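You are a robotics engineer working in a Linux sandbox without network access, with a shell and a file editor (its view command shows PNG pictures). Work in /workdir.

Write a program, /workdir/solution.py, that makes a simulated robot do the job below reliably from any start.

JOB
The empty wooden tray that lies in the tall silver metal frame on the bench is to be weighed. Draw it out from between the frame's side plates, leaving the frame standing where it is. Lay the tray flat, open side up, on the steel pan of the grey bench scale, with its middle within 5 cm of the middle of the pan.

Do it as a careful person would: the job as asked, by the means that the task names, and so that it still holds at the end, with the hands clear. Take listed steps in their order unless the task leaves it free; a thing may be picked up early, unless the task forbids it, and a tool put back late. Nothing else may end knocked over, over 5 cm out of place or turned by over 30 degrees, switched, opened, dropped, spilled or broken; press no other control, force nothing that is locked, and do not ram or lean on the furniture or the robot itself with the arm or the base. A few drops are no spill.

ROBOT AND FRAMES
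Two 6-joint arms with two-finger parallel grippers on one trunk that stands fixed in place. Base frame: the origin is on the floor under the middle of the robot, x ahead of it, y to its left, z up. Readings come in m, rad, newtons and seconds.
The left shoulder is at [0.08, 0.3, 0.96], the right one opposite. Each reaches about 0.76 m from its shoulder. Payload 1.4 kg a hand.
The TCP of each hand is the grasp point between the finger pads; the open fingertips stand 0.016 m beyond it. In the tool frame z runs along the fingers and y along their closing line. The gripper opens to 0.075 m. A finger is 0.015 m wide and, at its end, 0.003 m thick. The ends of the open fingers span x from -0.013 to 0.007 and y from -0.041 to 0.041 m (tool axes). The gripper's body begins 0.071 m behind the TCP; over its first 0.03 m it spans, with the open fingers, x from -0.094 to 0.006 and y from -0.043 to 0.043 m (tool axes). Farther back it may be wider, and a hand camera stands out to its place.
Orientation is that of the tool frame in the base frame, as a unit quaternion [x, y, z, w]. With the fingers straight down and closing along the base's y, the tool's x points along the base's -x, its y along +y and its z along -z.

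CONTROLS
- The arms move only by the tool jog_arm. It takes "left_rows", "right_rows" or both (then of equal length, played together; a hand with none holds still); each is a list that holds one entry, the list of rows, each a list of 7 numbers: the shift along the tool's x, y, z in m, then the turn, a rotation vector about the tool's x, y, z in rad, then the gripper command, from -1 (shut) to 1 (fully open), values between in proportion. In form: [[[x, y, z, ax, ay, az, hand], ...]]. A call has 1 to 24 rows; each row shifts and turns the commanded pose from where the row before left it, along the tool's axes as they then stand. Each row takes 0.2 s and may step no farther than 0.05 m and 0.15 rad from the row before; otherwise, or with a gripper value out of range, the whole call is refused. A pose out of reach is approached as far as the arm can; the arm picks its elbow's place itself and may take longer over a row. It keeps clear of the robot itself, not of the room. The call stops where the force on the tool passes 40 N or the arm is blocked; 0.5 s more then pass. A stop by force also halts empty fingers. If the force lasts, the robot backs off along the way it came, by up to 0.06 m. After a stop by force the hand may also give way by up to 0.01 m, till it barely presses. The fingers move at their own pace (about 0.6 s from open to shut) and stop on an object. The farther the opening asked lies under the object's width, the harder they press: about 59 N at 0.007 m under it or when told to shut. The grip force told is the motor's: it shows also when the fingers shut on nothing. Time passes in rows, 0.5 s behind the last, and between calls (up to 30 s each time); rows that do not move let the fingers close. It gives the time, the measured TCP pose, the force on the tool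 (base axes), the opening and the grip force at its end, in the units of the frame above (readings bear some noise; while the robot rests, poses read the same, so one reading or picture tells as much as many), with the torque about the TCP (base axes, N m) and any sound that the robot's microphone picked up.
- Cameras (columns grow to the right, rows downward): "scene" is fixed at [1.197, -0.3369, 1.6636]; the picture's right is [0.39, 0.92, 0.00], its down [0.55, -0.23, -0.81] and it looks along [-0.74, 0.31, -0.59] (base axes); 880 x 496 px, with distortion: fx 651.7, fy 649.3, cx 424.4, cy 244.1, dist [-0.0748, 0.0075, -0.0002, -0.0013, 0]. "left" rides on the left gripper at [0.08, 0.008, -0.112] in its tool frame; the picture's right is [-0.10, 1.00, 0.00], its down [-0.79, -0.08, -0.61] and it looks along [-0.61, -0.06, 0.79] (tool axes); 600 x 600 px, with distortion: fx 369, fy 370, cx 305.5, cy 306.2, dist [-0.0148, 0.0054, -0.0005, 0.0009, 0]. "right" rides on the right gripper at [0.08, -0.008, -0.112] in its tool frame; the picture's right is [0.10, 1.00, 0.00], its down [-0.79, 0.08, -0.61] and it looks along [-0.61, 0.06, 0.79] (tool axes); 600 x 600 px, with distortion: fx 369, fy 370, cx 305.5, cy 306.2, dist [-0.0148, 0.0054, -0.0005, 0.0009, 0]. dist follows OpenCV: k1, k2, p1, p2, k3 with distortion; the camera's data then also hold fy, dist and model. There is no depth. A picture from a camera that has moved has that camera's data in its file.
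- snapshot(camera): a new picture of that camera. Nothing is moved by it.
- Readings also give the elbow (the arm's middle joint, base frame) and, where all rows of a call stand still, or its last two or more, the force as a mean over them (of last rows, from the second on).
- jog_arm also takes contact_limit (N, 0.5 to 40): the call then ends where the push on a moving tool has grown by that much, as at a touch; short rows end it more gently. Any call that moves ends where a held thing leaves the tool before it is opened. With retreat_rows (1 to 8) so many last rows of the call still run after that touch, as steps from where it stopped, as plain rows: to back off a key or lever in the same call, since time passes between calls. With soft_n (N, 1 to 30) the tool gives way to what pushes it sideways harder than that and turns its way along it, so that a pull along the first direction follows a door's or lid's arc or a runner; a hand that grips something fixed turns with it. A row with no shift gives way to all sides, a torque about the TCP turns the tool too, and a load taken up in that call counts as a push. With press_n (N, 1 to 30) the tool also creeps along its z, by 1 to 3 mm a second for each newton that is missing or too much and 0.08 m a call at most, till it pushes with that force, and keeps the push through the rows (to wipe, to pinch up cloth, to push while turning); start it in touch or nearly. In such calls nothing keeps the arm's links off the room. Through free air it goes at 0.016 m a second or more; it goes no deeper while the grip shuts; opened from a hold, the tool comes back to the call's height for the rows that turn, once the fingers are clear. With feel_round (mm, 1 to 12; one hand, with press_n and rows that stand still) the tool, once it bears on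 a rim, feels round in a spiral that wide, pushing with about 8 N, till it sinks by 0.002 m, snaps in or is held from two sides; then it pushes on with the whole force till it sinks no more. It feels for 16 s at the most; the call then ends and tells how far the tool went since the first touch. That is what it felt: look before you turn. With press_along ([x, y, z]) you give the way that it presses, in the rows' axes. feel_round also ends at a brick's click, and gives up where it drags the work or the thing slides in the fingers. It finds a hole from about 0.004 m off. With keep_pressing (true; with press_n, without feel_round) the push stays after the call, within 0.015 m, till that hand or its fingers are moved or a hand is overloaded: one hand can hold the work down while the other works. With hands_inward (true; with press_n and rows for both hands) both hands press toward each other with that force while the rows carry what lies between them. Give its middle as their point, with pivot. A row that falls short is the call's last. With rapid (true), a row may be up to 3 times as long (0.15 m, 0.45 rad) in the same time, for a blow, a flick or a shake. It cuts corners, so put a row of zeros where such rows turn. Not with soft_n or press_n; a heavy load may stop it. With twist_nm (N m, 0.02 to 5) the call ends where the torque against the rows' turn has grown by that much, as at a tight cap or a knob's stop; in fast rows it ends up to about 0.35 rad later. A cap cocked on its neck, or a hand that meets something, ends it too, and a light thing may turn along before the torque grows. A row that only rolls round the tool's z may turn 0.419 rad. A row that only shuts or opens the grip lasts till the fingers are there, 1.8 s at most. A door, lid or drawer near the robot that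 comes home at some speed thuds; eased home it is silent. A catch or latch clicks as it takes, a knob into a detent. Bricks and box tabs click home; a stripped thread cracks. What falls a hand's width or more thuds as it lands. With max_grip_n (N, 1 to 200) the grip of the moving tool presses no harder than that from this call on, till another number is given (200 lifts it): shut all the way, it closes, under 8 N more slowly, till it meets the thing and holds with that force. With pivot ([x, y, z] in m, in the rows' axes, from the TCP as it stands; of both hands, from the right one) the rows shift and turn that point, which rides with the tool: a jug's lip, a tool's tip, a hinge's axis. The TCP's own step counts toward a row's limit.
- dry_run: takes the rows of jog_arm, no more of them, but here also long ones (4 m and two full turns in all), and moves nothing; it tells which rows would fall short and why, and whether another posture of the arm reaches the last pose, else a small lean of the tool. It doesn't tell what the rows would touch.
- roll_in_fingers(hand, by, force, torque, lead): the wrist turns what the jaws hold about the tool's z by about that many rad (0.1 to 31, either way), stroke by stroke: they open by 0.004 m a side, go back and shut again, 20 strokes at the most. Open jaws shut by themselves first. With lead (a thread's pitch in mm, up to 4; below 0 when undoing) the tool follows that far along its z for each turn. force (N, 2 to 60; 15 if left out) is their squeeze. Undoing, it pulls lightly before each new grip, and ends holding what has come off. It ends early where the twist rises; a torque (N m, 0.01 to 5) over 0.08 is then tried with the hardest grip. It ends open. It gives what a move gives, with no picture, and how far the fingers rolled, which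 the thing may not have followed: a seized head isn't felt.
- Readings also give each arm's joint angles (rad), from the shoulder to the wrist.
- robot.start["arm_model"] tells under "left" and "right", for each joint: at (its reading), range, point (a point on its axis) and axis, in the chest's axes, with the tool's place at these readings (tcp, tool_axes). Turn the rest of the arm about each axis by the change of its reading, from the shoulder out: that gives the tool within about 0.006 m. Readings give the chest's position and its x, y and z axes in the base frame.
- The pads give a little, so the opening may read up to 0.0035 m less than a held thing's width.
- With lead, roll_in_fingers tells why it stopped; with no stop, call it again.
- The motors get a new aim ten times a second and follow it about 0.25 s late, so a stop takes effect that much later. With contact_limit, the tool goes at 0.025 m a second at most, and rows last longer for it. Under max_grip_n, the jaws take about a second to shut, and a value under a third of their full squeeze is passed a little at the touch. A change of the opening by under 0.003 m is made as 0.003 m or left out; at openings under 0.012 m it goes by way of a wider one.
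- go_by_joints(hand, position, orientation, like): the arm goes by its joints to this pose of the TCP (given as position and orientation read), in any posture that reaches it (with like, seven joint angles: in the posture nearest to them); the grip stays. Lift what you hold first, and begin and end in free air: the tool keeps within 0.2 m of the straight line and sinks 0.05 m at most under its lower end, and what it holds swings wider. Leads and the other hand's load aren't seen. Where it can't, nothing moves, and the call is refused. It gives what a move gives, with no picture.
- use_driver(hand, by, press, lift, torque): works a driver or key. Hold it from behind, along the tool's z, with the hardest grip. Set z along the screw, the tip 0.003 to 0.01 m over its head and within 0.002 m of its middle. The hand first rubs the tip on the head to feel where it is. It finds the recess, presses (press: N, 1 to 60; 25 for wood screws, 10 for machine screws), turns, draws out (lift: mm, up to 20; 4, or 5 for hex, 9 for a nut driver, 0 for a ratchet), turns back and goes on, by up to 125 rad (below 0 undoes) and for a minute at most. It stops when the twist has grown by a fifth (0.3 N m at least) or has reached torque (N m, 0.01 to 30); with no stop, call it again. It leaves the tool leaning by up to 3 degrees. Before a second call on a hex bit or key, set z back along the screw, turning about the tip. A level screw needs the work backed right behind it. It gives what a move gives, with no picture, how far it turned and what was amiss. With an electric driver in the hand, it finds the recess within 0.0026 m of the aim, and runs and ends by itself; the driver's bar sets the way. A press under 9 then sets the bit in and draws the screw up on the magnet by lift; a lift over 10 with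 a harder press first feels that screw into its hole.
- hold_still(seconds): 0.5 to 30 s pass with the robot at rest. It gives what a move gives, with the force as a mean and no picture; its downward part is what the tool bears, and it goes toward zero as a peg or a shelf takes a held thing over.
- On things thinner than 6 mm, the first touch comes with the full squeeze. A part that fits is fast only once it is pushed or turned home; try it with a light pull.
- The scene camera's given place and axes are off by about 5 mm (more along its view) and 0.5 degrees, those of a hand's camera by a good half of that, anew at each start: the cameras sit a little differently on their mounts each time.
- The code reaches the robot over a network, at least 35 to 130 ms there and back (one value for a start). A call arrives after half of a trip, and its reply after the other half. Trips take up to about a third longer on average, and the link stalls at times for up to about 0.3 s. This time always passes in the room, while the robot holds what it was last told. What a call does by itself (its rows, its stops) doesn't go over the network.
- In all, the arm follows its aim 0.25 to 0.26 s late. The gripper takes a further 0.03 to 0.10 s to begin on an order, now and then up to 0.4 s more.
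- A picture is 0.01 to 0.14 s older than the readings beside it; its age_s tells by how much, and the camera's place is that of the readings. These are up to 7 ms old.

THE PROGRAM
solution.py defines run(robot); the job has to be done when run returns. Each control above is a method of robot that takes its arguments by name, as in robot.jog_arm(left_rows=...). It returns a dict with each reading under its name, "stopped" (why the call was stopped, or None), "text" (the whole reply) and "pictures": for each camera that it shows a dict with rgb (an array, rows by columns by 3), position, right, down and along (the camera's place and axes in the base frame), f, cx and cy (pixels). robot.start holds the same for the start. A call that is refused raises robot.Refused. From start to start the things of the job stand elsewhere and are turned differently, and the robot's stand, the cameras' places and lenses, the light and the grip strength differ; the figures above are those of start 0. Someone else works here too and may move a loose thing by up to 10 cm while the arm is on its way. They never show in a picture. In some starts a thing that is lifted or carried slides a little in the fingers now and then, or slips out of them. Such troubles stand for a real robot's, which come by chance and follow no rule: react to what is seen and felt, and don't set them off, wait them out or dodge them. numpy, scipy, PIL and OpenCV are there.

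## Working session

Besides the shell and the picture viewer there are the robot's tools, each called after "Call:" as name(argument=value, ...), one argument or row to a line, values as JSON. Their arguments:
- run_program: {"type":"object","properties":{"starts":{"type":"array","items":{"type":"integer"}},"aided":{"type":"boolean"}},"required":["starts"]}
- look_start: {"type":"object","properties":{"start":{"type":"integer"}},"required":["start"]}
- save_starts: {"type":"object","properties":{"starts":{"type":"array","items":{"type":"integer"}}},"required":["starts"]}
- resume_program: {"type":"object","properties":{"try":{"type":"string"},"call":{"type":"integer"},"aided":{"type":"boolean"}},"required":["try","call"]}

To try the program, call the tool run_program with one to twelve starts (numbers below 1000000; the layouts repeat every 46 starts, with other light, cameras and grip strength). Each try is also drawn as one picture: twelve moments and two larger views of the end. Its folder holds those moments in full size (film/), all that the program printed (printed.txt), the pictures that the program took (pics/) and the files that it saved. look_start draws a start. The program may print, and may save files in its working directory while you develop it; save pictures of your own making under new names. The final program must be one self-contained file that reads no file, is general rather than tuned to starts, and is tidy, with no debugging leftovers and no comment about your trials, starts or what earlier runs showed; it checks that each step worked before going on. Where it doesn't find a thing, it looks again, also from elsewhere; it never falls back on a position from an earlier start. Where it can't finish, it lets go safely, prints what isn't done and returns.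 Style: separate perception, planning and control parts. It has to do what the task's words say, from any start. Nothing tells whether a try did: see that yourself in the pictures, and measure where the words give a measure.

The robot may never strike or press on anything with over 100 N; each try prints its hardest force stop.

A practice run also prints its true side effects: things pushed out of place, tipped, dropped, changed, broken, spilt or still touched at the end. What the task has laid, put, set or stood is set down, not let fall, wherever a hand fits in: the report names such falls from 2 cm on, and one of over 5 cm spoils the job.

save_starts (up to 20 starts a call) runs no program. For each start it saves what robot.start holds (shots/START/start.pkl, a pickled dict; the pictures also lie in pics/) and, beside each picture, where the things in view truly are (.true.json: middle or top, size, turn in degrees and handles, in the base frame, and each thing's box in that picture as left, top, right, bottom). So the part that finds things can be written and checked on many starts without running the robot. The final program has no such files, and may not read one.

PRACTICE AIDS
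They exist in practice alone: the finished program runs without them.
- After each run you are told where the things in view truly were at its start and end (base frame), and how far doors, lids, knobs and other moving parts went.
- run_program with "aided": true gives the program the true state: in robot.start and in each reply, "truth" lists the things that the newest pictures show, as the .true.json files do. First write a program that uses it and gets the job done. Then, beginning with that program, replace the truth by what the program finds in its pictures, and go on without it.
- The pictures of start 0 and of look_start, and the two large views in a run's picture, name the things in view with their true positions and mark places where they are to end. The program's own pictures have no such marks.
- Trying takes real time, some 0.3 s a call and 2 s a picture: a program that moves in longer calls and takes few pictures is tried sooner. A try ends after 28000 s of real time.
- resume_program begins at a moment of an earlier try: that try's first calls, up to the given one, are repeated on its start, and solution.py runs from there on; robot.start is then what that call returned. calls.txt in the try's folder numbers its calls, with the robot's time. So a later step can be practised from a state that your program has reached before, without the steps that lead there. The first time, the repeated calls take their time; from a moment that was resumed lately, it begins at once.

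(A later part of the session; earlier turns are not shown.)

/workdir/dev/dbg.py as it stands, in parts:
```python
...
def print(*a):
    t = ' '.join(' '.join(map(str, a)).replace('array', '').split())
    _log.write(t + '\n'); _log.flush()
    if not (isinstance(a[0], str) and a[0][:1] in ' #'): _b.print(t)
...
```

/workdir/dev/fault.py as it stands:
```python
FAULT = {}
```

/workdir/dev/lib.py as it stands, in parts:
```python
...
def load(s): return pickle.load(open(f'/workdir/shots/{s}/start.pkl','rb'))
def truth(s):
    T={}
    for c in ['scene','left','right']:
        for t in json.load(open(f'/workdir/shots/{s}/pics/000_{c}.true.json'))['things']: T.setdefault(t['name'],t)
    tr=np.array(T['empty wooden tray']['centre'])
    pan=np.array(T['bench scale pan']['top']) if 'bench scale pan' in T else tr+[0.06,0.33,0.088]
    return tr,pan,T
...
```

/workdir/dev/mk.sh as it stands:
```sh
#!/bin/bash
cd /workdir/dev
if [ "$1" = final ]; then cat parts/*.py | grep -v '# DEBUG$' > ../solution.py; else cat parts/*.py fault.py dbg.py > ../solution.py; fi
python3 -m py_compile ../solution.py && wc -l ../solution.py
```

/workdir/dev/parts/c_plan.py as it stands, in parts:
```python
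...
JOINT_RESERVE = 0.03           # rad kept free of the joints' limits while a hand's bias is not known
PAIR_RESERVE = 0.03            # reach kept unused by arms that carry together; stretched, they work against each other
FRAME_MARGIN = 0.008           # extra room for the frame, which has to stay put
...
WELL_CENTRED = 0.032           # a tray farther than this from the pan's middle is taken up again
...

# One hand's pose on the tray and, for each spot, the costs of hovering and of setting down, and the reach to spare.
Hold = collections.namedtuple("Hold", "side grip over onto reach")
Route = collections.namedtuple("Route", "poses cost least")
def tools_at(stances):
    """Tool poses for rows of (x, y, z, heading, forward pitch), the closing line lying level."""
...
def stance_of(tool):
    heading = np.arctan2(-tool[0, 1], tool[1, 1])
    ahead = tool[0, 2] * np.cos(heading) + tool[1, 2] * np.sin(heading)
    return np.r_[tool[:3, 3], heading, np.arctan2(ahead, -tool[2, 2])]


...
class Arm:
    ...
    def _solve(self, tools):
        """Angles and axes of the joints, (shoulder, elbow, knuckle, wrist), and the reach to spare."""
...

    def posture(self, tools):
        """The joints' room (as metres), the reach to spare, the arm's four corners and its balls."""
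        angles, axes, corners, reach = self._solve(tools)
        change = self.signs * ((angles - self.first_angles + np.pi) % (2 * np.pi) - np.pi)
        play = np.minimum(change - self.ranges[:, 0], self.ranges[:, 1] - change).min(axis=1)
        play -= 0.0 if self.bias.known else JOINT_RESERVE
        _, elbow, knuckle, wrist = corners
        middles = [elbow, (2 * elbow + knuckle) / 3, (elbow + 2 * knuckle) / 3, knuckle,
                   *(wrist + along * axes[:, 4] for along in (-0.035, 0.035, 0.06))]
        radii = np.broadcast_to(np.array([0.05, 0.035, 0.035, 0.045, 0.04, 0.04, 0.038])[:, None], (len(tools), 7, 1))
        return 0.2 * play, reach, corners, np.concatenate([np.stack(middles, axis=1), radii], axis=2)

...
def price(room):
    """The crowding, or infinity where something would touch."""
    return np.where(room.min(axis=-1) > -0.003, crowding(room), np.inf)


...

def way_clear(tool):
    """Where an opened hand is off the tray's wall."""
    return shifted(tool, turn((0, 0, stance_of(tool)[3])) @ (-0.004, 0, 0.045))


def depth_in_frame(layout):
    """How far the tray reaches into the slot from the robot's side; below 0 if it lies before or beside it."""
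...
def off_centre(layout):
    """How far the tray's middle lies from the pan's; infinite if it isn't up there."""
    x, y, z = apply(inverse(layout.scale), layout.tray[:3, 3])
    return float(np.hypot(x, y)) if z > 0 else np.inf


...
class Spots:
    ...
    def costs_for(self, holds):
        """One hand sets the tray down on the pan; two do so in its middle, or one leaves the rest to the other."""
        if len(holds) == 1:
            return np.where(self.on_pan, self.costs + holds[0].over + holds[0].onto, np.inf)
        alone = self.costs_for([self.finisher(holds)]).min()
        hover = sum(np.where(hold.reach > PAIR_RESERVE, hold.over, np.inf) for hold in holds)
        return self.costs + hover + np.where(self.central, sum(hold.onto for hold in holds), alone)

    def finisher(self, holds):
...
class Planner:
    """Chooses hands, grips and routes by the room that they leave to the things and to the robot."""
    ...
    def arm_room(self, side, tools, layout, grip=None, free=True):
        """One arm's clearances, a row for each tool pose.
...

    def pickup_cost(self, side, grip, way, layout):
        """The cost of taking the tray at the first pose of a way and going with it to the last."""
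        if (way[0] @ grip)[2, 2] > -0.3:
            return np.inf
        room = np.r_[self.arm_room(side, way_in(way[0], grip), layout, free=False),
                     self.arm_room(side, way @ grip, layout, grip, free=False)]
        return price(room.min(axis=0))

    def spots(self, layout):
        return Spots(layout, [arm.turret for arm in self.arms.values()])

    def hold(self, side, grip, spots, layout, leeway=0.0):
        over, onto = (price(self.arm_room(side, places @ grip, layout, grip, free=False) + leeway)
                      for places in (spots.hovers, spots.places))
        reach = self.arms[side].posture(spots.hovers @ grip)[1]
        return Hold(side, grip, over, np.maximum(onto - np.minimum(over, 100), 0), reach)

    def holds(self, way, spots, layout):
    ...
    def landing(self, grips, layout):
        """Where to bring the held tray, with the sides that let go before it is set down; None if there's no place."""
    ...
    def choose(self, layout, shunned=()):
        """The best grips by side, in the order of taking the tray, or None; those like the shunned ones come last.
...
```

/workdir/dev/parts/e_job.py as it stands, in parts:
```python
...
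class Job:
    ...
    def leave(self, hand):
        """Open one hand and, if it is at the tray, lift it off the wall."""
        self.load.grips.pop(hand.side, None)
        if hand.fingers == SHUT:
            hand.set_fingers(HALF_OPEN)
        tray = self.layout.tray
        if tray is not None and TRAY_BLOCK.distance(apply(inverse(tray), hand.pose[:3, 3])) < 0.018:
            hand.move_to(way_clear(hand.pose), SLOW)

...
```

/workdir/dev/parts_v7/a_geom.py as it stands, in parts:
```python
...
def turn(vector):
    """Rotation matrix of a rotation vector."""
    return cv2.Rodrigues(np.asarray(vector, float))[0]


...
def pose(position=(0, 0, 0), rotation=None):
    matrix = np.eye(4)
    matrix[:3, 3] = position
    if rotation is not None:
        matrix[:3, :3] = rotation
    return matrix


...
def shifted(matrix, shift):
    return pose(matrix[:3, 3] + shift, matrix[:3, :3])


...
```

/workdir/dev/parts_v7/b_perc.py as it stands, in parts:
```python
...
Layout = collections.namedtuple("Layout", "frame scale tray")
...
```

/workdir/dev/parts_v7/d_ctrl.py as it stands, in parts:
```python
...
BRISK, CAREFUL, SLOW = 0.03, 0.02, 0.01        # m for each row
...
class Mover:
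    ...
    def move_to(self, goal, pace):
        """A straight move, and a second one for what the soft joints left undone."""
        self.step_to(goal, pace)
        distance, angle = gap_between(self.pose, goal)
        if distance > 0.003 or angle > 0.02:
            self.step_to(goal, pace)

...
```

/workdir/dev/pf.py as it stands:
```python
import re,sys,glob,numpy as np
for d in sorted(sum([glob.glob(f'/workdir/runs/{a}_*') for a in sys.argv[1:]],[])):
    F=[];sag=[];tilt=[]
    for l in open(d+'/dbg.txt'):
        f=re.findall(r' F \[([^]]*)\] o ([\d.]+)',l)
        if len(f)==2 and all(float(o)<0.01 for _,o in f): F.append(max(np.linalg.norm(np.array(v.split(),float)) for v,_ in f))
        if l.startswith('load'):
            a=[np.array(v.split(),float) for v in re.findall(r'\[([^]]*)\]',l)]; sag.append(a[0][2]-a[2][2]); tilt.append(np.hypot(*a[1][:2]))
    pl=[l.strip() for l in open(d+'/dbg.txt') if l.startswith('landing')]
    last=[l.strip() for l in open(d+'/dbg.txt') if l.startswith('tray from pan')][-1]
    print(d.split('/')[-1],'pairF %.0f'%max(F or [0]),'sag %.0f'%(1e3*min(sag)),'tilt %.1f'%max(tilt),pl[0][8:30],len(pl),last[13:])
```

```bash
cd /workdir/dev; python3 - <<'EOF'
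p='parts/c_plan.py'; s=open(p).read()
def rep(a,b):
    global s
    assert s.count(a)==1,a
    s=s.replace(a,b)
rep("PAIR_RESERVE = 0.03            # reach kept unused by arms that carry together; stretched, they work against each other",
    "REACH_RESERVE = 0.03           # kept unused at the pan; a stretched arm swings and misreads its force")
rep('''# One hand's pose on the tray and, for each spot, the costs of hovering and of setting down, and the reach to spare.
Hold = collections.namedtuple("Hold", "side grip over onto reach")''','''# One hand's pose on the tray and, for each spot, the costs of hovering and of setting down.
Hold = collections.namedtuple("Hold", "side grip over onto")''')
rep('''def way_clear(tool):
    """Where an opened hand is off the tray's wall."""
    return shifted(tool, turn((0, 0, stance_of(tool)[3])) @ (-0.004, 0, 0.045))


''','')
rep('''        hover = sum(np.where(hold.reach > PAIR_RESERVE, hold.over, np.inf) for hold in holds)
        return self.costs + hover + np.where(self.central, sum(hold.onto for hold in holds), alone)
''','''        over, onto = sum(hold.over for hold in holds), sum(hold.onto for hold in holds)
        return self.costs + over + np.where(self.central, onto, alone)
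''')
rep('''        over, onto = (price(self.arm_room(side, places @ grip, layout, grip, free=False) + leeway)
                      for places in (spots.hovers, spots.places))
        reach = self.arms[side].posture(spots.hovers @ grip)[1]
        return Hold(side, grip, over, np.maximum(onto - np.minimum(over, 100), 0), reach)
''','''        over, onto = (np.where(self.arms[side].reach(tools) + leeway > REACH_RESERVE,
                               price(self.arm_room(side, tools, layout, grip, free=False) + leeway), np.inf)
                      for tools in (spots.hovers @ grip, spots.places @ grip))
        return Hold(side, grip, over, np.maximum(onto - np.minimum(over, 100), 0))
''')
rep('''    def posture(self, tools):
''','''    def reach(self, tools):
        """How much farther the arm could stretch."""
        return self._solve(tools)[3]

    def posture(self, tools):
''')
rep('''    def pickup_cost(self''','''    def way_clear(self, side, tool):
        """Where an opened hand is off the tray's wall: above it, and drawn back as far as its arm's reach needs."""
        *_, heading, pitch = stance_of(tool)
        poses = np.array([shifted(tool, turn((0, 0, heading)) @ (-back, 0, 0.045))
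                          for back in np.linspace(0.004, 0.045 * np.sin(pitch), 6)])
        return poses[np.argmax(np.minimum(self.arms[side].reach(poses), REACH_RESERVE))]

    def pickup_cost(self''')
open(p,'w').write(s)
p='parts/e_job.py'; s=open(p).read()
rep("hand.move_to(way_clear(hand.pose), SLOW)","hand.move_to(self.planner.way_clear(hand.side, hand.pose), SLOW)")
open(p,'w').write(s)
EOF
./mk.sh; awk 'length>120 && !/DEBUG/' parts/*.py; grep -n "\.reach\|PAIR_" parts/*.py | cut -c1-120
cat > t24.py <<'EOF'
import sys,glob,time
import lib as L, numpy as np
np.set_printoptions(precision=3,suppress=True,linewidth=170)
g={}; exec('\n'.join(l for f in sorted(glob.glob('parts/*.py')) for l in open(f).read().split('\n') if not l.endswith('# DEBUG')),g); globals().update({k:v for k,v in g.items() if k[0]!='_'})
for s in map(int,sys.argv[1:]):
    tr,pan,_=L.truth(s); out=f'{s} pan {pan[:2]}'; P=Planner(L.load(s))
    lay=Layout(pose([*tr[:2],.88]),pose(pan),pose(tr+[0,0,.0005]))
    for k in range(3):
        G=P.choose(lay)
        if G is None: out+=' | NONE'; break
        down,leaving=P.landing(G,lay)
        out+=f' | {"".join(k[0] for k in G)} {(down[:2,3]-pan[:2])}'
        if leaving:
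            G={k:v for k,v in G.items() if k not in leaving}; down,_=P.landing(G,lay); out+=f' {list(G)[0][0]} {down[:2,3]-pan[:2]}'
        out+=f' {[round(float(P.arms[k].reach((down@v)[None])[0]),3) for k,v in G.items()]}'
        lay=lay._replace(tray=down)
        if off_centre(lay)<WELL_CENTRED: break
    print(out,flush=True)
EOF
timeout 570 python3 t24.py $(seq 0 33)
```

```text
1734 ../solution.py
parts/c_plan.py:368:        return poses[np.argmax(np.minimum(self.arms[side].reach(poses), REACH_RESERVE))]
parts/c_plan.py:382:        over, onto = (np.where(self.arms[side].reach(tools) + leeway > REACH_RESERVE,
0 pan [0.567 0.4  ] | rl [-0.134 -0.099] l [-0.008  0.   ] [0.073]
1 pan [0.69  0.089] | rl [-0.021 -0.008] [0.041, 0.043]
2 pan [0.574 0.3  ] | lr [-0.073 -0.076] l [-0.008  0.   ] [0.18]
3 pan [0.541 0.35 ] | lr [-0.113 -0.076] l [-0.008  0.   ] [0.185]
4 pan [0.577 0.4  ] | lr [-0.166 -0.122] l [-0.008  0.   ] [0.144]
5 pan [0.64  0.055] | r [-0.008  0.   ] [0.059]
6 pan [0.558 0.35 ] | lr [-0.087 -0.103] l [-0.008  0.   ] [0.174]
7 pan [0.674 0.2  ] | rl [-0.086 -0.063] l [-0.008  0.   ] [0.04]
8 pan [0.615 0.15 ] | lr [-0.086 -0.063] l [-0.008  0.   ] [0.145]
9 pan [0.735 0.2  ] | rl [-0.112 -0.077] l [-0.008  0.   ] [0.047]
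10 pan [0.516 0.25 ] | rl [-0.021 -0.007] [0.042, 0.15]
11 pan [0.539 0.2  ] | rl [-0.018 -0.011] [0.055, 0.16]
12 pan [0.647 0.2  ] | rl [-0.061 -0.045] l [-0.008  0.   ] [0.043]
13 pan [0.578 0.35 ] | lr [-0.089 -0.102] l [-0.008  0.   ] [0.161]
14 pan [0.563 0.35 ] | lr [-0.088 -0.103] l [-0.008  0.   ] [0.171]
15 pan [0.665 0.15 ] | rl [-0.04  -0.024] l [-0.008  0.   ] [0.057]
16 pan [0.69  0.296] | lr [-0.189 -0.085] l [-0.008  0.   ] [0.089]
17 pan [0.555 0.35 ] | lr [-0.087 -0.103] l [-0.008  0.   ] [0.176]
18 pan [0.606 0.3  ] | lr [-0.095 -0.096] l [-0.008  0.   ] [0.154]
19 pan [0.554 0.45 ] | rl [-0.156 -0.135] l [-0.008  0.   ] [0.069]
20 pan [0.597 0.3  ] | lr [-0.095 -0.097] l [-0.008  0.   ] [0.16]
21 pan [0.557 0.35 ] | lr [-0.087 -0.103] l [-0.008  0.   ] [0.175]
22 pan [0.581 0.25 ] | rl [-0.044 -0.017] l [-0.008  0.   ] [0.1]
23 pan [0.74  0.054] | r [-0.078 -0.006] [0.041] | l [-0.008  0.   ] [0.043]
24 pan [0.725 0.15 ] | rl [-0.066 -0.039] l [-0.023  0.003] [0.039]
25 pan [0.564 0.4  ] | rl [-0.133 -0.099] l [-0.008  0.   ] [0.079]
26 pan [0.523 0.25 ] | rl [-0.018 -0.011] [0.038, 0.14]
27 pan [0.69  0.088] | rl [-0.021 -0.008] [0.041, 0.043]
28 pan [0.684 0.2  ] | rl [-0.086 -0.063] l [-0.022 -0.005] [0.036]
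29 pan [0.562 0.35 ] | lr [-0.115 -0.074] l [-0.008  0.   ] [0.172]
30 pan [0.527 0.1  ] | r [-0.008  0.   ] [0.057]
31 pan [0.604 0.2  ] | lr [-0.06  -0.047] l [-0.008  0.   ] [0.16]
32 pan [0.718 0.3  ] | lr [-0.19  -0.083] l [-0.008  0.   ] [0.065]
33 pan [0.567 0.4  ] | rl [-0.134 -0.099] l [-0.008  0.   ] [0.077]
```

Call:
save_starts(
  starts=[34,35,36,37,38,39,40,41,42,43,44,45],
)

```text
shots/34: start.pkl, pics/000_scene.true.json, pics/000_right.true.json, pics/000_left.true.json
shots/35: start.pkl, pics/000_scene.true.json, pics/000_right.true.json, pics/000_left.true.json
shots/36: start.pkl, pics/000_scene.true.json, pics/000_right.true.json, pics/000_left.true.json
shots/37: start.pkl, pics/000_scene.true.json, pics/000_right.true.json, pics/000_left.true.json
shots/38: start.pkl, pics/000_scene.true.json, pics/000_right.true.json, pics/000_left.true.json
shots/39: start.pkl, pics/000_scene.true.json, pics/000_right.true.json, pics/000_left.true.json
shots/40: start.pkl, pics/000_scene.true.json, pics/000_right.true.json, pics/000_left.true.json
shots/41: start.pkl, pics/000_scene.true.json, pics/000_right.true.json, pics/000_left.true.json
shots/42: start.pkl, pics/000_scene.true.json, pics/000_right.true.json, pics/000_left.true.json
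shots/43: start.pkl, pics/000_scene.true.json, pics/000_right.true.json, pics/000_left.true.json
shots/44: start.pkl, pics/000_scene.true.json, pics/000_right.true.json, pics/000_left.true.json
shots/45: start.pkl, pics/000_scene.true.json, pics/000_right.true.json, pics/000_left.true.json
```

```bash
cd /workdir/dev; timeout 570 python3 t24.py $(seq 34 45)
```

```text
34 pan [0.596 0.1  ] | lr [-0.064 -0.042] l [-0.008  0.   ] [0.157]
35 pan [0.74 0.06] | r [-0.078 -0.006] [0.038] | l [-0.008  0.   ] [0.045]
36 pan [0.559 0.35 ] | lr [-0.087 -0.103] l [-0.008  0.   ] [0.174]
37 pan [0.68 0.3 ] | lr [-0.188 -0.087] l [-0.008  0.   ] [0.099]
38 pan [0.679 0.15 ] | rl [-0.04  -0.024] l [-0.008  0.   ] [0.045]
39 pan [0.74  0.053] | r [-0.078 -0.005] [0.041] | l [-0.008  0.   ] [0.043]
40 pan [0.598 0.25 ] | rl [-0.071 -0.03 ] l [-0.008  0.   ] [0.085]
41 pan [0.602 0.3  ] | lr [-0.095 -0.096] l [-0.008  0.   ] [0.157]
42 pan [0.595 0.25 ] | lr [-0.099 -0.042] l [-0.008  0.   ] [0.167]
43 pan [0.69  0.029] | rl [-0.021 -0.007] [0.043, 0.052]
44 pan [0.595 0.25 ] | lr [-0.099 -0.042] l [-0.008  0.   ] [0.167]
45 pan [0.69  0.029] | rl [-0.021 -0.007] [0.042, 0.052]
```

Call:
run_program(
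  starts=[483,81,85,74,70],
)

```text
start 483: the program ran to its end; ended at 206 s after 92 calls; force stops 0; side effects: none; picture: runs/057_start483/film.png
truly, at the start (base frame, m): empty wooden tray middle [0.68, -0.276, 0.897], turned -90.0 degrees; bench scale pan top [0.74, 0.054, 0.985], turned -90.0 degrees; left bench drawer middle [0.549, 0.4, 0.752], slid to 0.0 (shut 0.0, open 0.36); right bench drawer middle [0.549, -0.5, 0.752], slid to 0.0 (shut 0.0, open 0.36); bench scale tare button middle [0.546, -0.006, 0.944], slid to -0.0 (shut 0.0, open 0.002); metal frame middle [0.68, -0.276, 1.045], turned -90.0 degrees
truly, at the end (base frame, m): empty wooden tray middle [0.731, 0.049, 0.998], turned -51.0 degrees; bench scale pan top [0.74, 0.054, 0.985], turned -90.0 degrees; right bench drawer middle [0.549, -0.5, 0.752], slid to 0.0 (shut 0.0, open 0.36)
truly, parts that move: left bench drawer slides from 0 (shut) to 360 (open) mm: 0 at the start, 0 to 0 on the way, 0 at the end; right bench drawer slides from 0 (shut) to 360 (open) mm: 0 at the start, 0 to 0 on the way, 0 at the end; bench scale tare button slides from 0 (shut) to 2 (open) mm: -0 at the start, -0 to -0 on the way, -0 at the end
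Done: the tray lies on the pan.

start 81: the program ran to its end; ended at 299 s after 110 calls; force stops 0; side effects: none; picture: runs/057_start81/film.png
truly, at the start (base frame, m): empty wooden tray middle [0.68, -0.27, 0.897], turned -90.0 degrees; bench scale pan top [0.74, 0.06, 0.985], turned -90.0 degrees; right bench drawer middle [0.549, -0.4, 0.752], slid to 0.0 (shut 0.0, open 0.36); left bench drawer middle [0.549, 0.5, 0.752], slid to 0.0 (shut 0.0, open 0.36); bench scale tare button middle [0.546, 0.0, 0.944], slid to -0.0 (shut 0.0, open 0.002); metal frame middle [0.68, -0.27, 1.045], turned -90.0 degrees
truly, at the end (base frame, m): empty wooden tray middle [0.74, 0.059, 0.998], turned -91.0 degrees; bench scale pan top [0.74, 0.06, 0.985], turned -90.0 degrees; left bench drawer middle [0.549, 0.5, 0.752], slid to 0.0 (shut 0.0, open 0.36)
truly, parts that move: right bench drawer slides from 0 (shut) to 360 (open) mm: 0 at the start, 0 to 0 on the way, 0 at the end; left bench drawer slides from 0 (shut) to 360 (open) mm: 0 at the start, 0 to 0 on the way, 0 at the end; bench scale tare button slides from 0 (shut) to 2 (open) mm: -0 at the start, -0 to -0 on the way, -0 at the end
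Setback: the tray is no longer in front of the fingers.
Done: the tray lies on the pan.

start 85: the program ran to its end; ended at 197 s after 90 calls; force stops 0; side effects: none; picture: runs/057_start85/film.png
truly, at the start (base frame, m): empty wooden tray middle [0.68, -0.277, 0.897], turned -90.0 degrees; bench scale pan top [0.74, 0.053, 0.985], turned -90.0 degrees; right bench drawer middle [0.549, -0.4, 0.752], slid to 0.0 (shut 0.0, open 0.36); left bench drawer middle [0.549, 0.5, 0.752], slid to 0.0 (shut 0.0, open 0.36); bench scale tare button middle [0.546, -0.007, 0.944], slid to -0.0 (shut 0.0, open 0.002); metal frame middle [0.68, -0.277, 1.045], turned -90.0 degrees
truly, at the end (base frame, m): empty wooden tray middle [0.724, 0.048, 0.998], turned -59.0 degrees; bench scale pan top [0.74, 0.053, 0.985], turned -90.0 degrees
truly, parts that move: right bench drawer slides from 0 (shut) to 360 (open) mm: 0 at the start, 0 to 0 on the way, 0 at the end; left bench drawer slides from 0 (shut) to 360 (open) mm: 0 at the start, 0 to 0 on the way, 0 at the end; bench scale tare button slides from 0 (shut) to 2 (open) mm: -0 at the start, -0 to -0 on the way, -0 at the end
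Done: the tray lies on the pan.

start 74: the program ran to its end; ended at 210 s after 86 calls; force stops 0; side effects: none; picture: runs/057_start74/film.png
truly, at the start (base frame, m): empty wooden tray middle [0.624, -0.13, 0.897], turned -90.0 degrees; bench scale pan top [0.684, 0.2, 0.985], turned -90.0 degrees; bench scale tare button middle [0.49, 0.14, 0.944], slid to -0.0 (shut 0.0, open 0.002); right bench drawer middle [0.449, -0.3, 0.752], slid to 0.0 (shut 0.0, open 0.36); bench scale middle [0.664, 0.2, 1.06], turned -90.0 degrees; left bench drawer middle [0.449, 0.6, 0.752], slid to 0.0 (shut 0.0, open 0.36)
truly, at the end (base frame, m): empty wooden tray middle [0.677, 0.185, 0.998], turned -70.0 degrees; bench scale pan top [0.684, 0.2, 0.985], turned -90.0 degrees; right bench drawer middle [0.449, -0.3, 0.752], slid to 0.0 (shut 0.0, open 0.36)
truly, parts that move: bench scale tare button slides from 0 (shut) to 2 (open) mm: -0 at the start, -0 to -0 on the way, -0 at the end; right bench drawer slides from 0 (shut) to 360 (open) mm: 0 at the start, 0 to 0 on the way, 0 at the end; left bench drawer slides from 0 (shut) to 360 (open) mm: 0 at the start, 0 to 0 on the way, 0 at the end
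Done: the tray lies on the pan.

start 70: the program ran to its end; ended at 250 s after 123 calls; force stops 0; side effects: none; picture: runs/057_start70/film.png
truly, at the start (base frame, m): empty wooden tray middle [0.665, -0.18, 0.897], turned -90.0 degrees; right bench drawer middle [0.499, -0.35, 0.752], slid to 0.0 (shut 0.0, open 0.36); bench scale tare button middle [0.531, 0.09, 0.944], slid to -0.0 (shut 0.0, open 0.002); left bench drawer middle [0.499, 0.55, 0.752], slid to 0.0 (shut 0.0, open 0.36); metal frame middle [0.665, -0.18, 1.045], turned -90.0 degrees; bench scale middle [0.705, 0.15, 1.06], turned -90.0 degrees
truly, at the end (base frame, m): empty wooden tray middle [0.731, 0.143, 0.998], turned -49.0 degrees; right bench drawer middle [0.499, -0.35, 0.752], slid to 0.0 (shut 0.0, open 0.36)
truly, parts that move: right bench drawer slides from 0 (shut) to 360 (open) mm: 0 at the start, 0 to 0 on the way, 0 at the end; bench scale tare button slides from 0 (shut) to 2 (open) mm: -0 at the start, -0 to -0 on the way, -0 at the end; left bench drawer slides from 0 (shut) to 360 (open) mm: 0 at the start, 0 to 0 on the way, 0 at the end
Setback: the right hand slipped off the tray.
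Setback: the left hand slipped off the tray.
Done: the tray lies on the pan.
```

```bash
cd /workdir/dev; cat > pr.py <<'EOF'
import re,sys,glob,numpy as np, lib as L
g={}; exec(open('final_044.py').read(),g)
P=g['Planner'](L.load(0))
for d in sorted(sum([glob.glob(f'/workdir/runs/{a}_*') for a in sys.argv[1:]],[])):
    R=[];F=[];n=0
    for l in open(d+'/dbg.txt'):
        for h,v,f in re.findall(r' ([lr])\d+ \[([^]]*)\] C\[[^]]*\] F \[([^]]*)\]',l):
            R.append((round(float(P.arms['left' if h=='l' else 'right'].posture(g['tools_at'](np.array(v.split(),float)))[1][0]),3),h,l.split()[0])); F.append(np.linalg.norm(np.array(f.split(),float)))
        n+='stretched' in l
    print(d.split('/')[-1],'least reach',min(R),'maxF %.0f'%max(F),'stretched',n)
EOF
python3 pr.py 055 057; grep -n -B9 -A8 "no longer" ../runs/057_start81/dbg.txt | cut -c1-170; grep -n -B2 -A1 "slipped" ../runs/057_start70/dbg.txt | cut -c1-210
```

```text
055_start47 least reach (0.002, 'l', '#71') maxF 14 stretched 0
055_start483 least reach (-0.003, 'r', '#70') maxF 16 stretched 6
055_start61 least reach (-0.006, 'l', '#38') maxF 18 stretched 0
055_start70 least reach (0.0, 'l', '#79') maxF 17 stretched 0
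055_start81 least reach (-0.001, 'r', '#54') maxF 18 stretched 1
055_start89 least reach (-0.002, 'l', '#81') maxF 16 stretched 0
057_start483 least reach (0.001, 'l', '#38') maxF 17 stretched 0
057_start70 least reach (0.026, 'l', '#113') maxF 16 stretched 0
057_start74 least reach (0.006, 'l', '#75') maxF 13 stretched 0
057_start81 least reach (0.02, 'r', '#45') maxF 18 stretched 0
057_start85 least reach (0.001, 'l', '#44') maxF 16 stretched 0
119-tray fit [0.669 0.068 0.998] 0.9 226 0.97
120-tray fit [0.679 0.198 0.894] 0.0 -1 0.0
121-tray moved by [0.1 0.1 0. ]
122-#66 snap left
123-sight 0.84 243 [0.681 0.069 0.997] [-1.2 0.4 1.4] [12.2 1.3 -1.1]
124-#67 t=189.9 l5 [0.57 0.135 1.045 0.017 0.951] C[ 4 0 1 0 -1 0] F [-7 2 -3] o 0.0333 0
125-#68 t=190.7 l1 [0.574 0.137 1.048 0.017 0.969] C[ 1 1 -4 0 0 0] F [ 1 -1 2] o 0.0333 0
126-#69 snap left
127-sight 0.31 68 [0.671 0.075 0.995] [ 1.4 -0.7 1.2] [ 2.5 7.7 -3.3]
128:Setback: the tray is no longer in front of the fingers.
129-route 0.028
130-#70 t=194.1 l3 [0.542 0.176 1.071 0.112 0.91 ] C[-2 4 5 0 0 1] F [ 2 -1 0] o 0.0333 0
131-#71 t=195.5 l4 [0.478 0.257 1.081 0.325 0.797] C[-4 2 1 0 0 1] F [ 5 -2 4] o 0.0333 0
132-#72 t=197.7 l7 [0.338 0.408 1.08 0.646 0.562] C[-3 -2 1 0 0 0] F [-2 0 -1] o 0.0333 0
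133-#73 t=199.3 l5 [0.241 0.519 1.07 0.875 0.433] C[2 2 1 0 0 0] F [-2 -5 -6] o 0.0333 0
134-#74 snap scene
135-tray fit [ 0.801 -0.273 0.898] 0.1 13 0.01
136-tray fit [0.716 0.093 0.998] 0.96 235 0.97
82-#50 t=122.8 l1 [ 0.337 -0.133 0.904 -1.563 0.871] C[ 4 3 4 0 -1 1] F [ 1 0 -1] o 0.0056 55 r1 [ 0.361 -0.248 0.901 0.017 0.88 ] C[10 6 13 0 -3 2] F [-2 -1 -3] o 0.0035 55
83-#51 t=124.7 l4 [ 0.336 -0.126 0.922 -1.546 0.83 ] C[0 0 0 0 0 0] F [ 0 0 -1] o 0.0051 55 r4 [ 0.368 -0.244 0.943 0.036 0.936] C[0 0 0 0 0 0] F [0 0 0] o 0.0 42 stopped in row 4 (right hand): the held thing l
84:Setback: the right hand slipped off the tray.
85-#52 t=126.4 r4 [ 0.368 -0.244 0.943 0.036 0.936] C[0 0 0 0 0 0] F [0 0 0] o 0.0339 0
--
109-landing [0.619 0.08 0.998] 0.17 0.026
110-#69 t=150.5 l9 [ 0.271 -0.056 1.02 -1.512 0.894] C[0 0 0 0 0 0] F [0 0 0] o 0.0 41 r9 [ 0.284 -0.181 0.98 0.106 0.832] C[0 0 0 0 0 0] F [0 0 0] o 0.0035 55 stopped in row 7 (left hand): the held thing left 
111:Setback: the left hand slipped off the tray.
112-#70 t=152.3 l4 [ 0.271 -0.055 1.019 -1.512 0.894] C[0 0 0 0 0 0] F [0 1 0] o 0.0339 0
```

```bash
cd /workdir; grep -E "^(plan|#(3[5-9]|4[0-6]) )" runs/057_start483/dbg.txt | cut -c1-150; echo; grep -E "^(plan|landing|slid|borne|#(6[5-9]|7[0-9]) )" runs/057_start74/dbg.txt | cut -c1-130; cd dev; python3 - <<'EOF'
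import lib as L
g={}; exec(open('final_044.py').read(),g)
for s in (0,23,74,70,61): print(s,[(a.turret.round(3),a.lengths.round(3)) for a in g['Planner'](L.load(s)).arms.values()][0])
EOF
```

```text
plan [('right', ([-0.1 , -0.07 , 0.01 , -0. , 0.908])), ('left', ([-0.122, 0.045, 0.009, -1.571, 0.96 ]))]
#35 t=92.5 l6 [ 0.394 0.024 1.005 -0.938 0.804] C[ 3 -4 1 0 0 -1] F [-5 5 -3] o 0.034 0
#36 t=94.3 l6 [ 0.447 -0.146 0.997 -1.549 0.939] C[ 1 -2 -6 0 0 -1] F [-11 8 -4] o 0.034 0
#37 snap left
#38 t=96.8 l5 [ 0.44 -0.221 0.956 -1.602 0.989] C[ 1 0 -7 1 1 0] F [-10 11 -2] o 0.034 0
#39 t=97.8 l1 [ 0.44 -0.219 0.943 -1.582 0.971] C[ 1 -1 6 0 0 0] F [ 4 -4 0] o 0.034 0
#40 snap left
#41 t=99.8 l3 [ 0.442 -0.232 0.928 -1.571 0.992] C[1 0 0 0 0 0] F [ 6 -5 1] o 0.034 0
#42 t=100.7 l1 [ 0.443 -0.232 0.927 -1.575 0.992] C[-1 0 -6 0 0 0] F [ 5 -5 1] o 0.034 0
#43 snap left
#44 t=102.2 l1 [ 0.441 -0.234 0.918 -1.58 0.984] C[-1 1 -3 0 0 0] F [-4 4 -1] o 0.034 0
#45 snap left
#46 t=104.6 l4 [ 0.44 -0.233 0.918 -1.581 0.984] C[ 0 1 -3 0 0 0] F [-2 2 0] o 0.0057 60

plan [('right', ([-0.1 , -0.07 , 0.01 , -0. , 0.908])), ('left', ([-0.122, 0.05 , 0.01 , -1.571, 0.855]))]
landing [0.597 0.137 0.998] 0.18 0.018
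landing [0.663 0.19 0.998] 0.35 0.032
#65 t=159.8 l4 [ 0.519 0.184 1.049 -1.225 0.848] C[10 0 9 0 -4 -1] F [4 0 1] o 0.0056 52
#66 snap scene
#67 t=164.0 l4 [ 0.535 0.192 1.023 -1.215 0.834] C[13 -1 10 0 -5 -1] F [-6 -1 -5] o 0.0056 52
#68 t=164.9 l2 [ 0.538 0.192 1.019 -1.215 0.838] C[10 -1 7 0 -4 -1] F [ 2 -1 0] o 0.0056 52
#69 t=165.9 l2 [ 0.541 0.192 1.01 -1.217 0.839] C[ 8 -1 9 0 -4 -1] F [ 8 -1 2] o 0.0056 52
#70 t=166.9 l2 [ 0.543 0.191 1.007 -1.22 0.859] C[ 6 0 5 0 -3 -1] F [6 0 2] o 0.0056 52
#71 t=168.1 l3 [ 0.543 0.19 1.007 -1.224 0.867] C[ 6 0 -1 1 -2 -1] F [6 1 6] o 0.0056 52
#72 t=169.1 l2 [ 0.543 0.19 1.006 -1.223 0.871] C[ 7 1 -8 1 -2 -1] F [7 2 8] o 0.0058 52
borne [ 0. 4.1 12.6 15.9 16.5 16.8]
#73 t=170.3 l3 [ 0.547 0.191 1.007 -1.223 0.867] C[11 -1 8 0 -4 -1] F [-8 -2 -4] o 0.0056 52
#74 t=171.9 l4 [ 0.553 0.191 1.009 -1.234 0.878] C[ 5 -1 6 0 -2 0] F [-3 -2 -1] o 0.0336 0
#75 t=173.7 l6 [ 0.542 0.223 1.062 -1.236 0.89 ] C[ 2 0 -2 0 0 0] F [-4 -1 -3] o 0.0336 0
#76 t=174.7 l2 [ 0.542 0.224 1.054 -1.233 0.879] C[ 1 0 -2 0 0 0] F [-8 -2 -4] o 0.0336 0
#77 t=177.3 l4 [ 0.486 0.259 1.065 -0.856 0.894] C[-1 1 2 0 0 1] F [6 1 3] o 0.0336 0
#78 t=179.2 l6 [ 0.397 0.36 1.089 -0.153 0.727] C[-4 0 -1 0 0 0] F [3 2 2] o 0.0336 0
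#79 t=180.9 l6 [0.305 0.45 1.073 0.469 0.505] C[-1 1 1 0 0 1] F [ 0 -1 0] o 0.0336 0
0 (array([0.06, 0.3 , 0.96]), array([0.02 , 0.264, 0.252, 0.074]))
23 (array([0.06, 0.3 , 0.96]), array([0.02 , 0.264, 0.252, 0.074]))
74 (array([0.06, 0.3 , 0.96]), array([0.02 , 0.264, 0.252, 0.074]))
70 (array([0.06, 0.3 , 0.96]), array([0.02 , 0.264, 0.252, 0.074]))
61 (array([0.06, 0.3 , 0.96]), array([0.02 , 0.264, 0.252, 0.074]))
```

```bash
cd /workdir/dev; python3 - <<'EOF'
p='parts/c_plan.py'; s=open(p).read()
a=s.index('    def way_clear(self, side, tool):'); b=s.index('    def pickup_cost(self')
s=s[:a]+'''    def way_clear(self, side, tool):
        """Where an opened hand is off the tray's wall: above it, and a little drawn in if its arm is far out."""
        arm = self.arms[side]
        above = shifted(tool, turn((0, 0, stance_of(tool)[3])) @ (-0.004, 0, 0.045))
        inward = (arm.turret - tool[:3, 3]) * (1, 1, 0)
        poses = np.array([shifted(above, way * inward / np.linalg.norm(inward)) for way in np.linspace(0, 0.02, 5)])
        return poses[np.argmax(np.minimum(arm.reach(poses), REACH_RESERVE))]

'''+s[b:]
open(p,'w').write(s)
EOF
./mk.sh; awk 'length>120 && !/DEBUG/' parts/*.py; python3 - <<'EOF'
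from vis import *
P=Planner(L.load(0))
for side,st in (('left',[0.553,0.191,1.009,-1.234,0.878]),('right',[0.631,-0.025,1.035,0.1,1.0]),('left',[0.5545,0.316,1.015,0,0.55])):
    t=tools_at(st)[0]; w=P.way_clear(side,t); print(P.arms[side].reach(t[None]),(w-t)[:3,3],P.arms[side].reach(w[None]))
EOF
```

```text
1735 ../solution.py
[0.0315] [-0.0208  0.0081  0.045 ] [0.0219]
[0.0077] [-0.022  -0.0091  0.045 ] [0.0041]
[0.0369] [-0.024  -0.0006  0.045 ] [0.027]
```

Call:
run_program(
  starts=[74,53,58,483],
)

```text
start 74: the program ran to its end; ended at 197 s after 88 calls; force stops 0; side effects: none; picture: runs/058_start74/film.png
truly, at the start (base frame, m): empty wooden tray middle [0.624, -0.13, 0.897], turned -90.0 degrees; bench scale pan top [0.684, 0.2, 0.985], turned -90.0 degrees; bench scale tare button middle [0.49, 0.14, 0.944], slid to -0.0 (shut 0.0, open 0.002); right bench drawer middle [0.449, -0.3, 0.752], slid to 0.0 (shut 0.0, open 0.36); bench scale middle [0.664, 0.2, 1.06], turned -90.0 degrees; left bench drawer middle [0.449, 0.6, 0.752], slid to 0.0 (shut 0.0, open 0.36)
truly, at the end (base frame, m): empty wooden tray middle [0.679, 0.189, 0.998], turned -69.0 degrees; bench scale pan top [0.684, 0.2, 0.985], turned -90.0 degrees; right bench drawer middle [0.449, -0.3, 0.752], slid to 0.0 (shut 0.0, open 0.36)
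truly, parts that move: bench scale tare button slides from 0 (shut) to 2 (open) mm: -0 at the start, -0 to -0 on the way, -0 at the end; right bench drawer slides from 0 (shut) to 360 (open) mm: 0 at the start, 0 to 0 on the way, 0 at the end; left bench drawer slides from 0 (shut) to 360 (open) mm: 0 at the start, 0 to 0 on the way, 0 at the end
Done: the tray lies on the pan.

start 53: the program ran to its end; ended at 192 s after 88 calls; force stops 0; side effects: none; picture: runs/058_start53/film.png
truly, at the start (base frame, m): empty wooden tray middle [0.614, -0.13, 0.897], turned -90.0 degrees; bench scale pan top [0.674, 0.2, 0.985], turned -90.0 degrees; bench scale tare button middle [0.48, 0.14, 0.944], slid to -0.0 (shut 0.0, open 0.002); right bench drawer middle [0.449, -0.3, 0.752], slid to 0.0 (shut 0.0, open 0.36); bench scale middle [0.654, 0.2, 1.06], turned -90.0 degrees; left bench drawer middle [0.449, 0.6, 0.752], slid to 0.0 (shut 0.0, open 0.36)
truly, at the end (base frame, m): empty wooden tray middle [0.678, 0.186, 0.998], turned -69.0 degrees; bench scale pan top [0.674, 0.2, 0.985], turned -90.0 degrees; right bench drawer middle [0.449, -0.3, 0.752], slid to 0.0 (shut 0.0, open 0.36)
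truly, parts that move: bench scale tare button slides from 0 (shut) to 2 (open) mm: -0 at the start, -0 to -0 on the way, -0 at the end; right bench drawer slides from 0 (shut) to 360 (open) mm: 0 at the start, 0 to 0 on the way, 0 at the end; left bench drawer slides from 0 (shut) to 360 (open) mm: 0 at the start, 0 to 0 on the way, 0 at the end
Done: the tray lies on the pan.

start 58: the program ran to its end; ended at 201 s after 90 calls; force stops 0; side effects: none; picture: runs/058_start58/film.png
truly, at the start (base frame, m): empty wooden tray middle [0.587, -0.13, 0.897], turned -90.0 degrees; bench scale pan top [0.647, 0.2, 0.985], turned -90.0 degrees; bench scale tare button middle [0.453, 0.14, 0.944], slid to -0.0 (shut 0.0, open 0.002); right bench drawer middle [0.549, -0.3, 0.752], slid to 0.0 (shut 0.0, open 0.36); bench scale middle [0.627, 0.2, 1.06], turned -90.0 degrees; brass cartridge middle [0.649, -0.41, 0.893], turned 3.0 degrees; brass cartridge middle [0.671, -0.41, 0.893], turned 3.0 degrees; brass cartridge middle [0.692, -0.41, 0.893], turned 3.0 degrees; metal frame middle [0.587, -0.13, 1.045], turned -90.0 degrees; left bench drawer middle [0.549, 0.6, 0.752], slid to 0.0 (shut 0.0, open 0.36); brass cartridge middle [0.714, -0.41, 0.893], turned 3.0 degrees; brass cartridge middle [0.735, -0.41, 0.893], turned 3.0 degrees
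truly, at the end (base frame, m): empty wooden tray middle [0.655, 0.193, 0.998], turned -90.0 degrees; bench scale pan top [0.647, 0.2, 0.985], turned -90.0 degrees
truly, parts that move: bench scale tare button slides from 0 (shut) to 2 (open) mm: -0 at the start, -0 to -0 on the way, -0 at the end; right bench drawer slides from 0 (shut) to 360 (open) mm: 0 at the start, 0 to 0 on the way, 0 at the end; left bench drawer slides from 0 (shut) to 360 (open) mm: 0 at the start, 0 to 0 on the way, 0 at the end
Done: the tray lies on the pan.

start 483: the program ran to its end; ended at 271 s after 132 calls; force stops 0; side effects: none; picture: runs/058_start483/film.png
truly, at the start (base frame, m): empty wooden tray middle [0.68, -0.276, 0.897], turned -90.0 degrees; bench scale pan top [0.74, 0.054, 0.985], turned -90.0 degrees; left bench drawer middle [0.549, 0.4, 0.752], slid to 0.0 (shut 0.0, open 0.36); right bench drawer middle [0.549, -0.5, 0.752], slid to 0.0 (shut 0.0, open 0.36); bench scale tare button middle [0.546, -0.006, 0.944], slid to -0.0 (shut 0.0, open 0.002); metal frame middle [0.68, -0.276, 1.045], turned -90.0 degrees
truly, at the end (base frame, m): empty wooden tray middle [0.738, 0.05, 0.998], turned -91.0 degrees; bench scale pan top [0.74, 0.054, 0.985], turned -90.0 degrees; right bench drawer middle [0.549, -0.5, 0.752], slid to 0.0 (shut 0.0, open 0.36)
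truly, parts that move: left bench drawer slides from 0 (shut) to 360 (open) mm: 0 at the start, 0 to 0 on the way, 0 at the end; right bench drawer slides from 0 (shut) to 360 (open) mm: 0 at the start, 0 to 0 on the way, 0 at the end; bench scale tare button slides from 0 (shut) to 2 (open) mm: -0 at the start, -0 to -0 on the way, -0 at the end
Done: the tray lies on the pan.
```

```bash
cd /workdir/dev; python3 pr.py 058; python3 pf.py 058
```

```text
058_start483 least reach (-0.002, 'l', '#38') maxF 15 stretched 0
058_start53 least reach (0.006, 'l', '#77') maxF 12 stretched 0
058_start58 least reach (0.016, 'r', '#64') maxF 19 stretched 0
058_start74 least reach (0.016, 'r', '#61') maxF 15 stretched 0
058_start483 pairF 14 sag -17 tilt 6.5 [0.674 0.04 0.998] 0.3 4  [-0.004 -0.006 0.013]
058_start53 pairF 11 sag -7 tilt 5.3 [0.622 0.159 0.998] 0. 2  [ 0.004 -0.01 0.013]
058_start58 pairF 19 sag -11 tilt 2.8 [0.562 0.17 0.998] 0.3 2  [ 0.005 -0.004 0.013]
058_start74 pairF 15 sag -11 tilt 2.6 [0.597 0.137 0.998] 0. 2  [-0.004 -0.009 0.013]
```

```bash
cd /workdir/dev && ./mk.sh final; wc -l ../solution.py; grep -n "DEBUG\|print(\|open(\|pickle\|truth" ../solution.py; awk 'length>120' ../solution.py | wc -l; python -m pyflakes ../solution.py 2>&1 | head; cp ../solution.py final_059.py
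```

```text
1646 ../solution.py
1646 ../solution.py
1635:                print(f"Setback: {setback}.")
1646:    print("Done: the tray lies on the pan." if amiss is None else f"Not done: {amiss}.")
0
python3.13: No module named pyflakes
```

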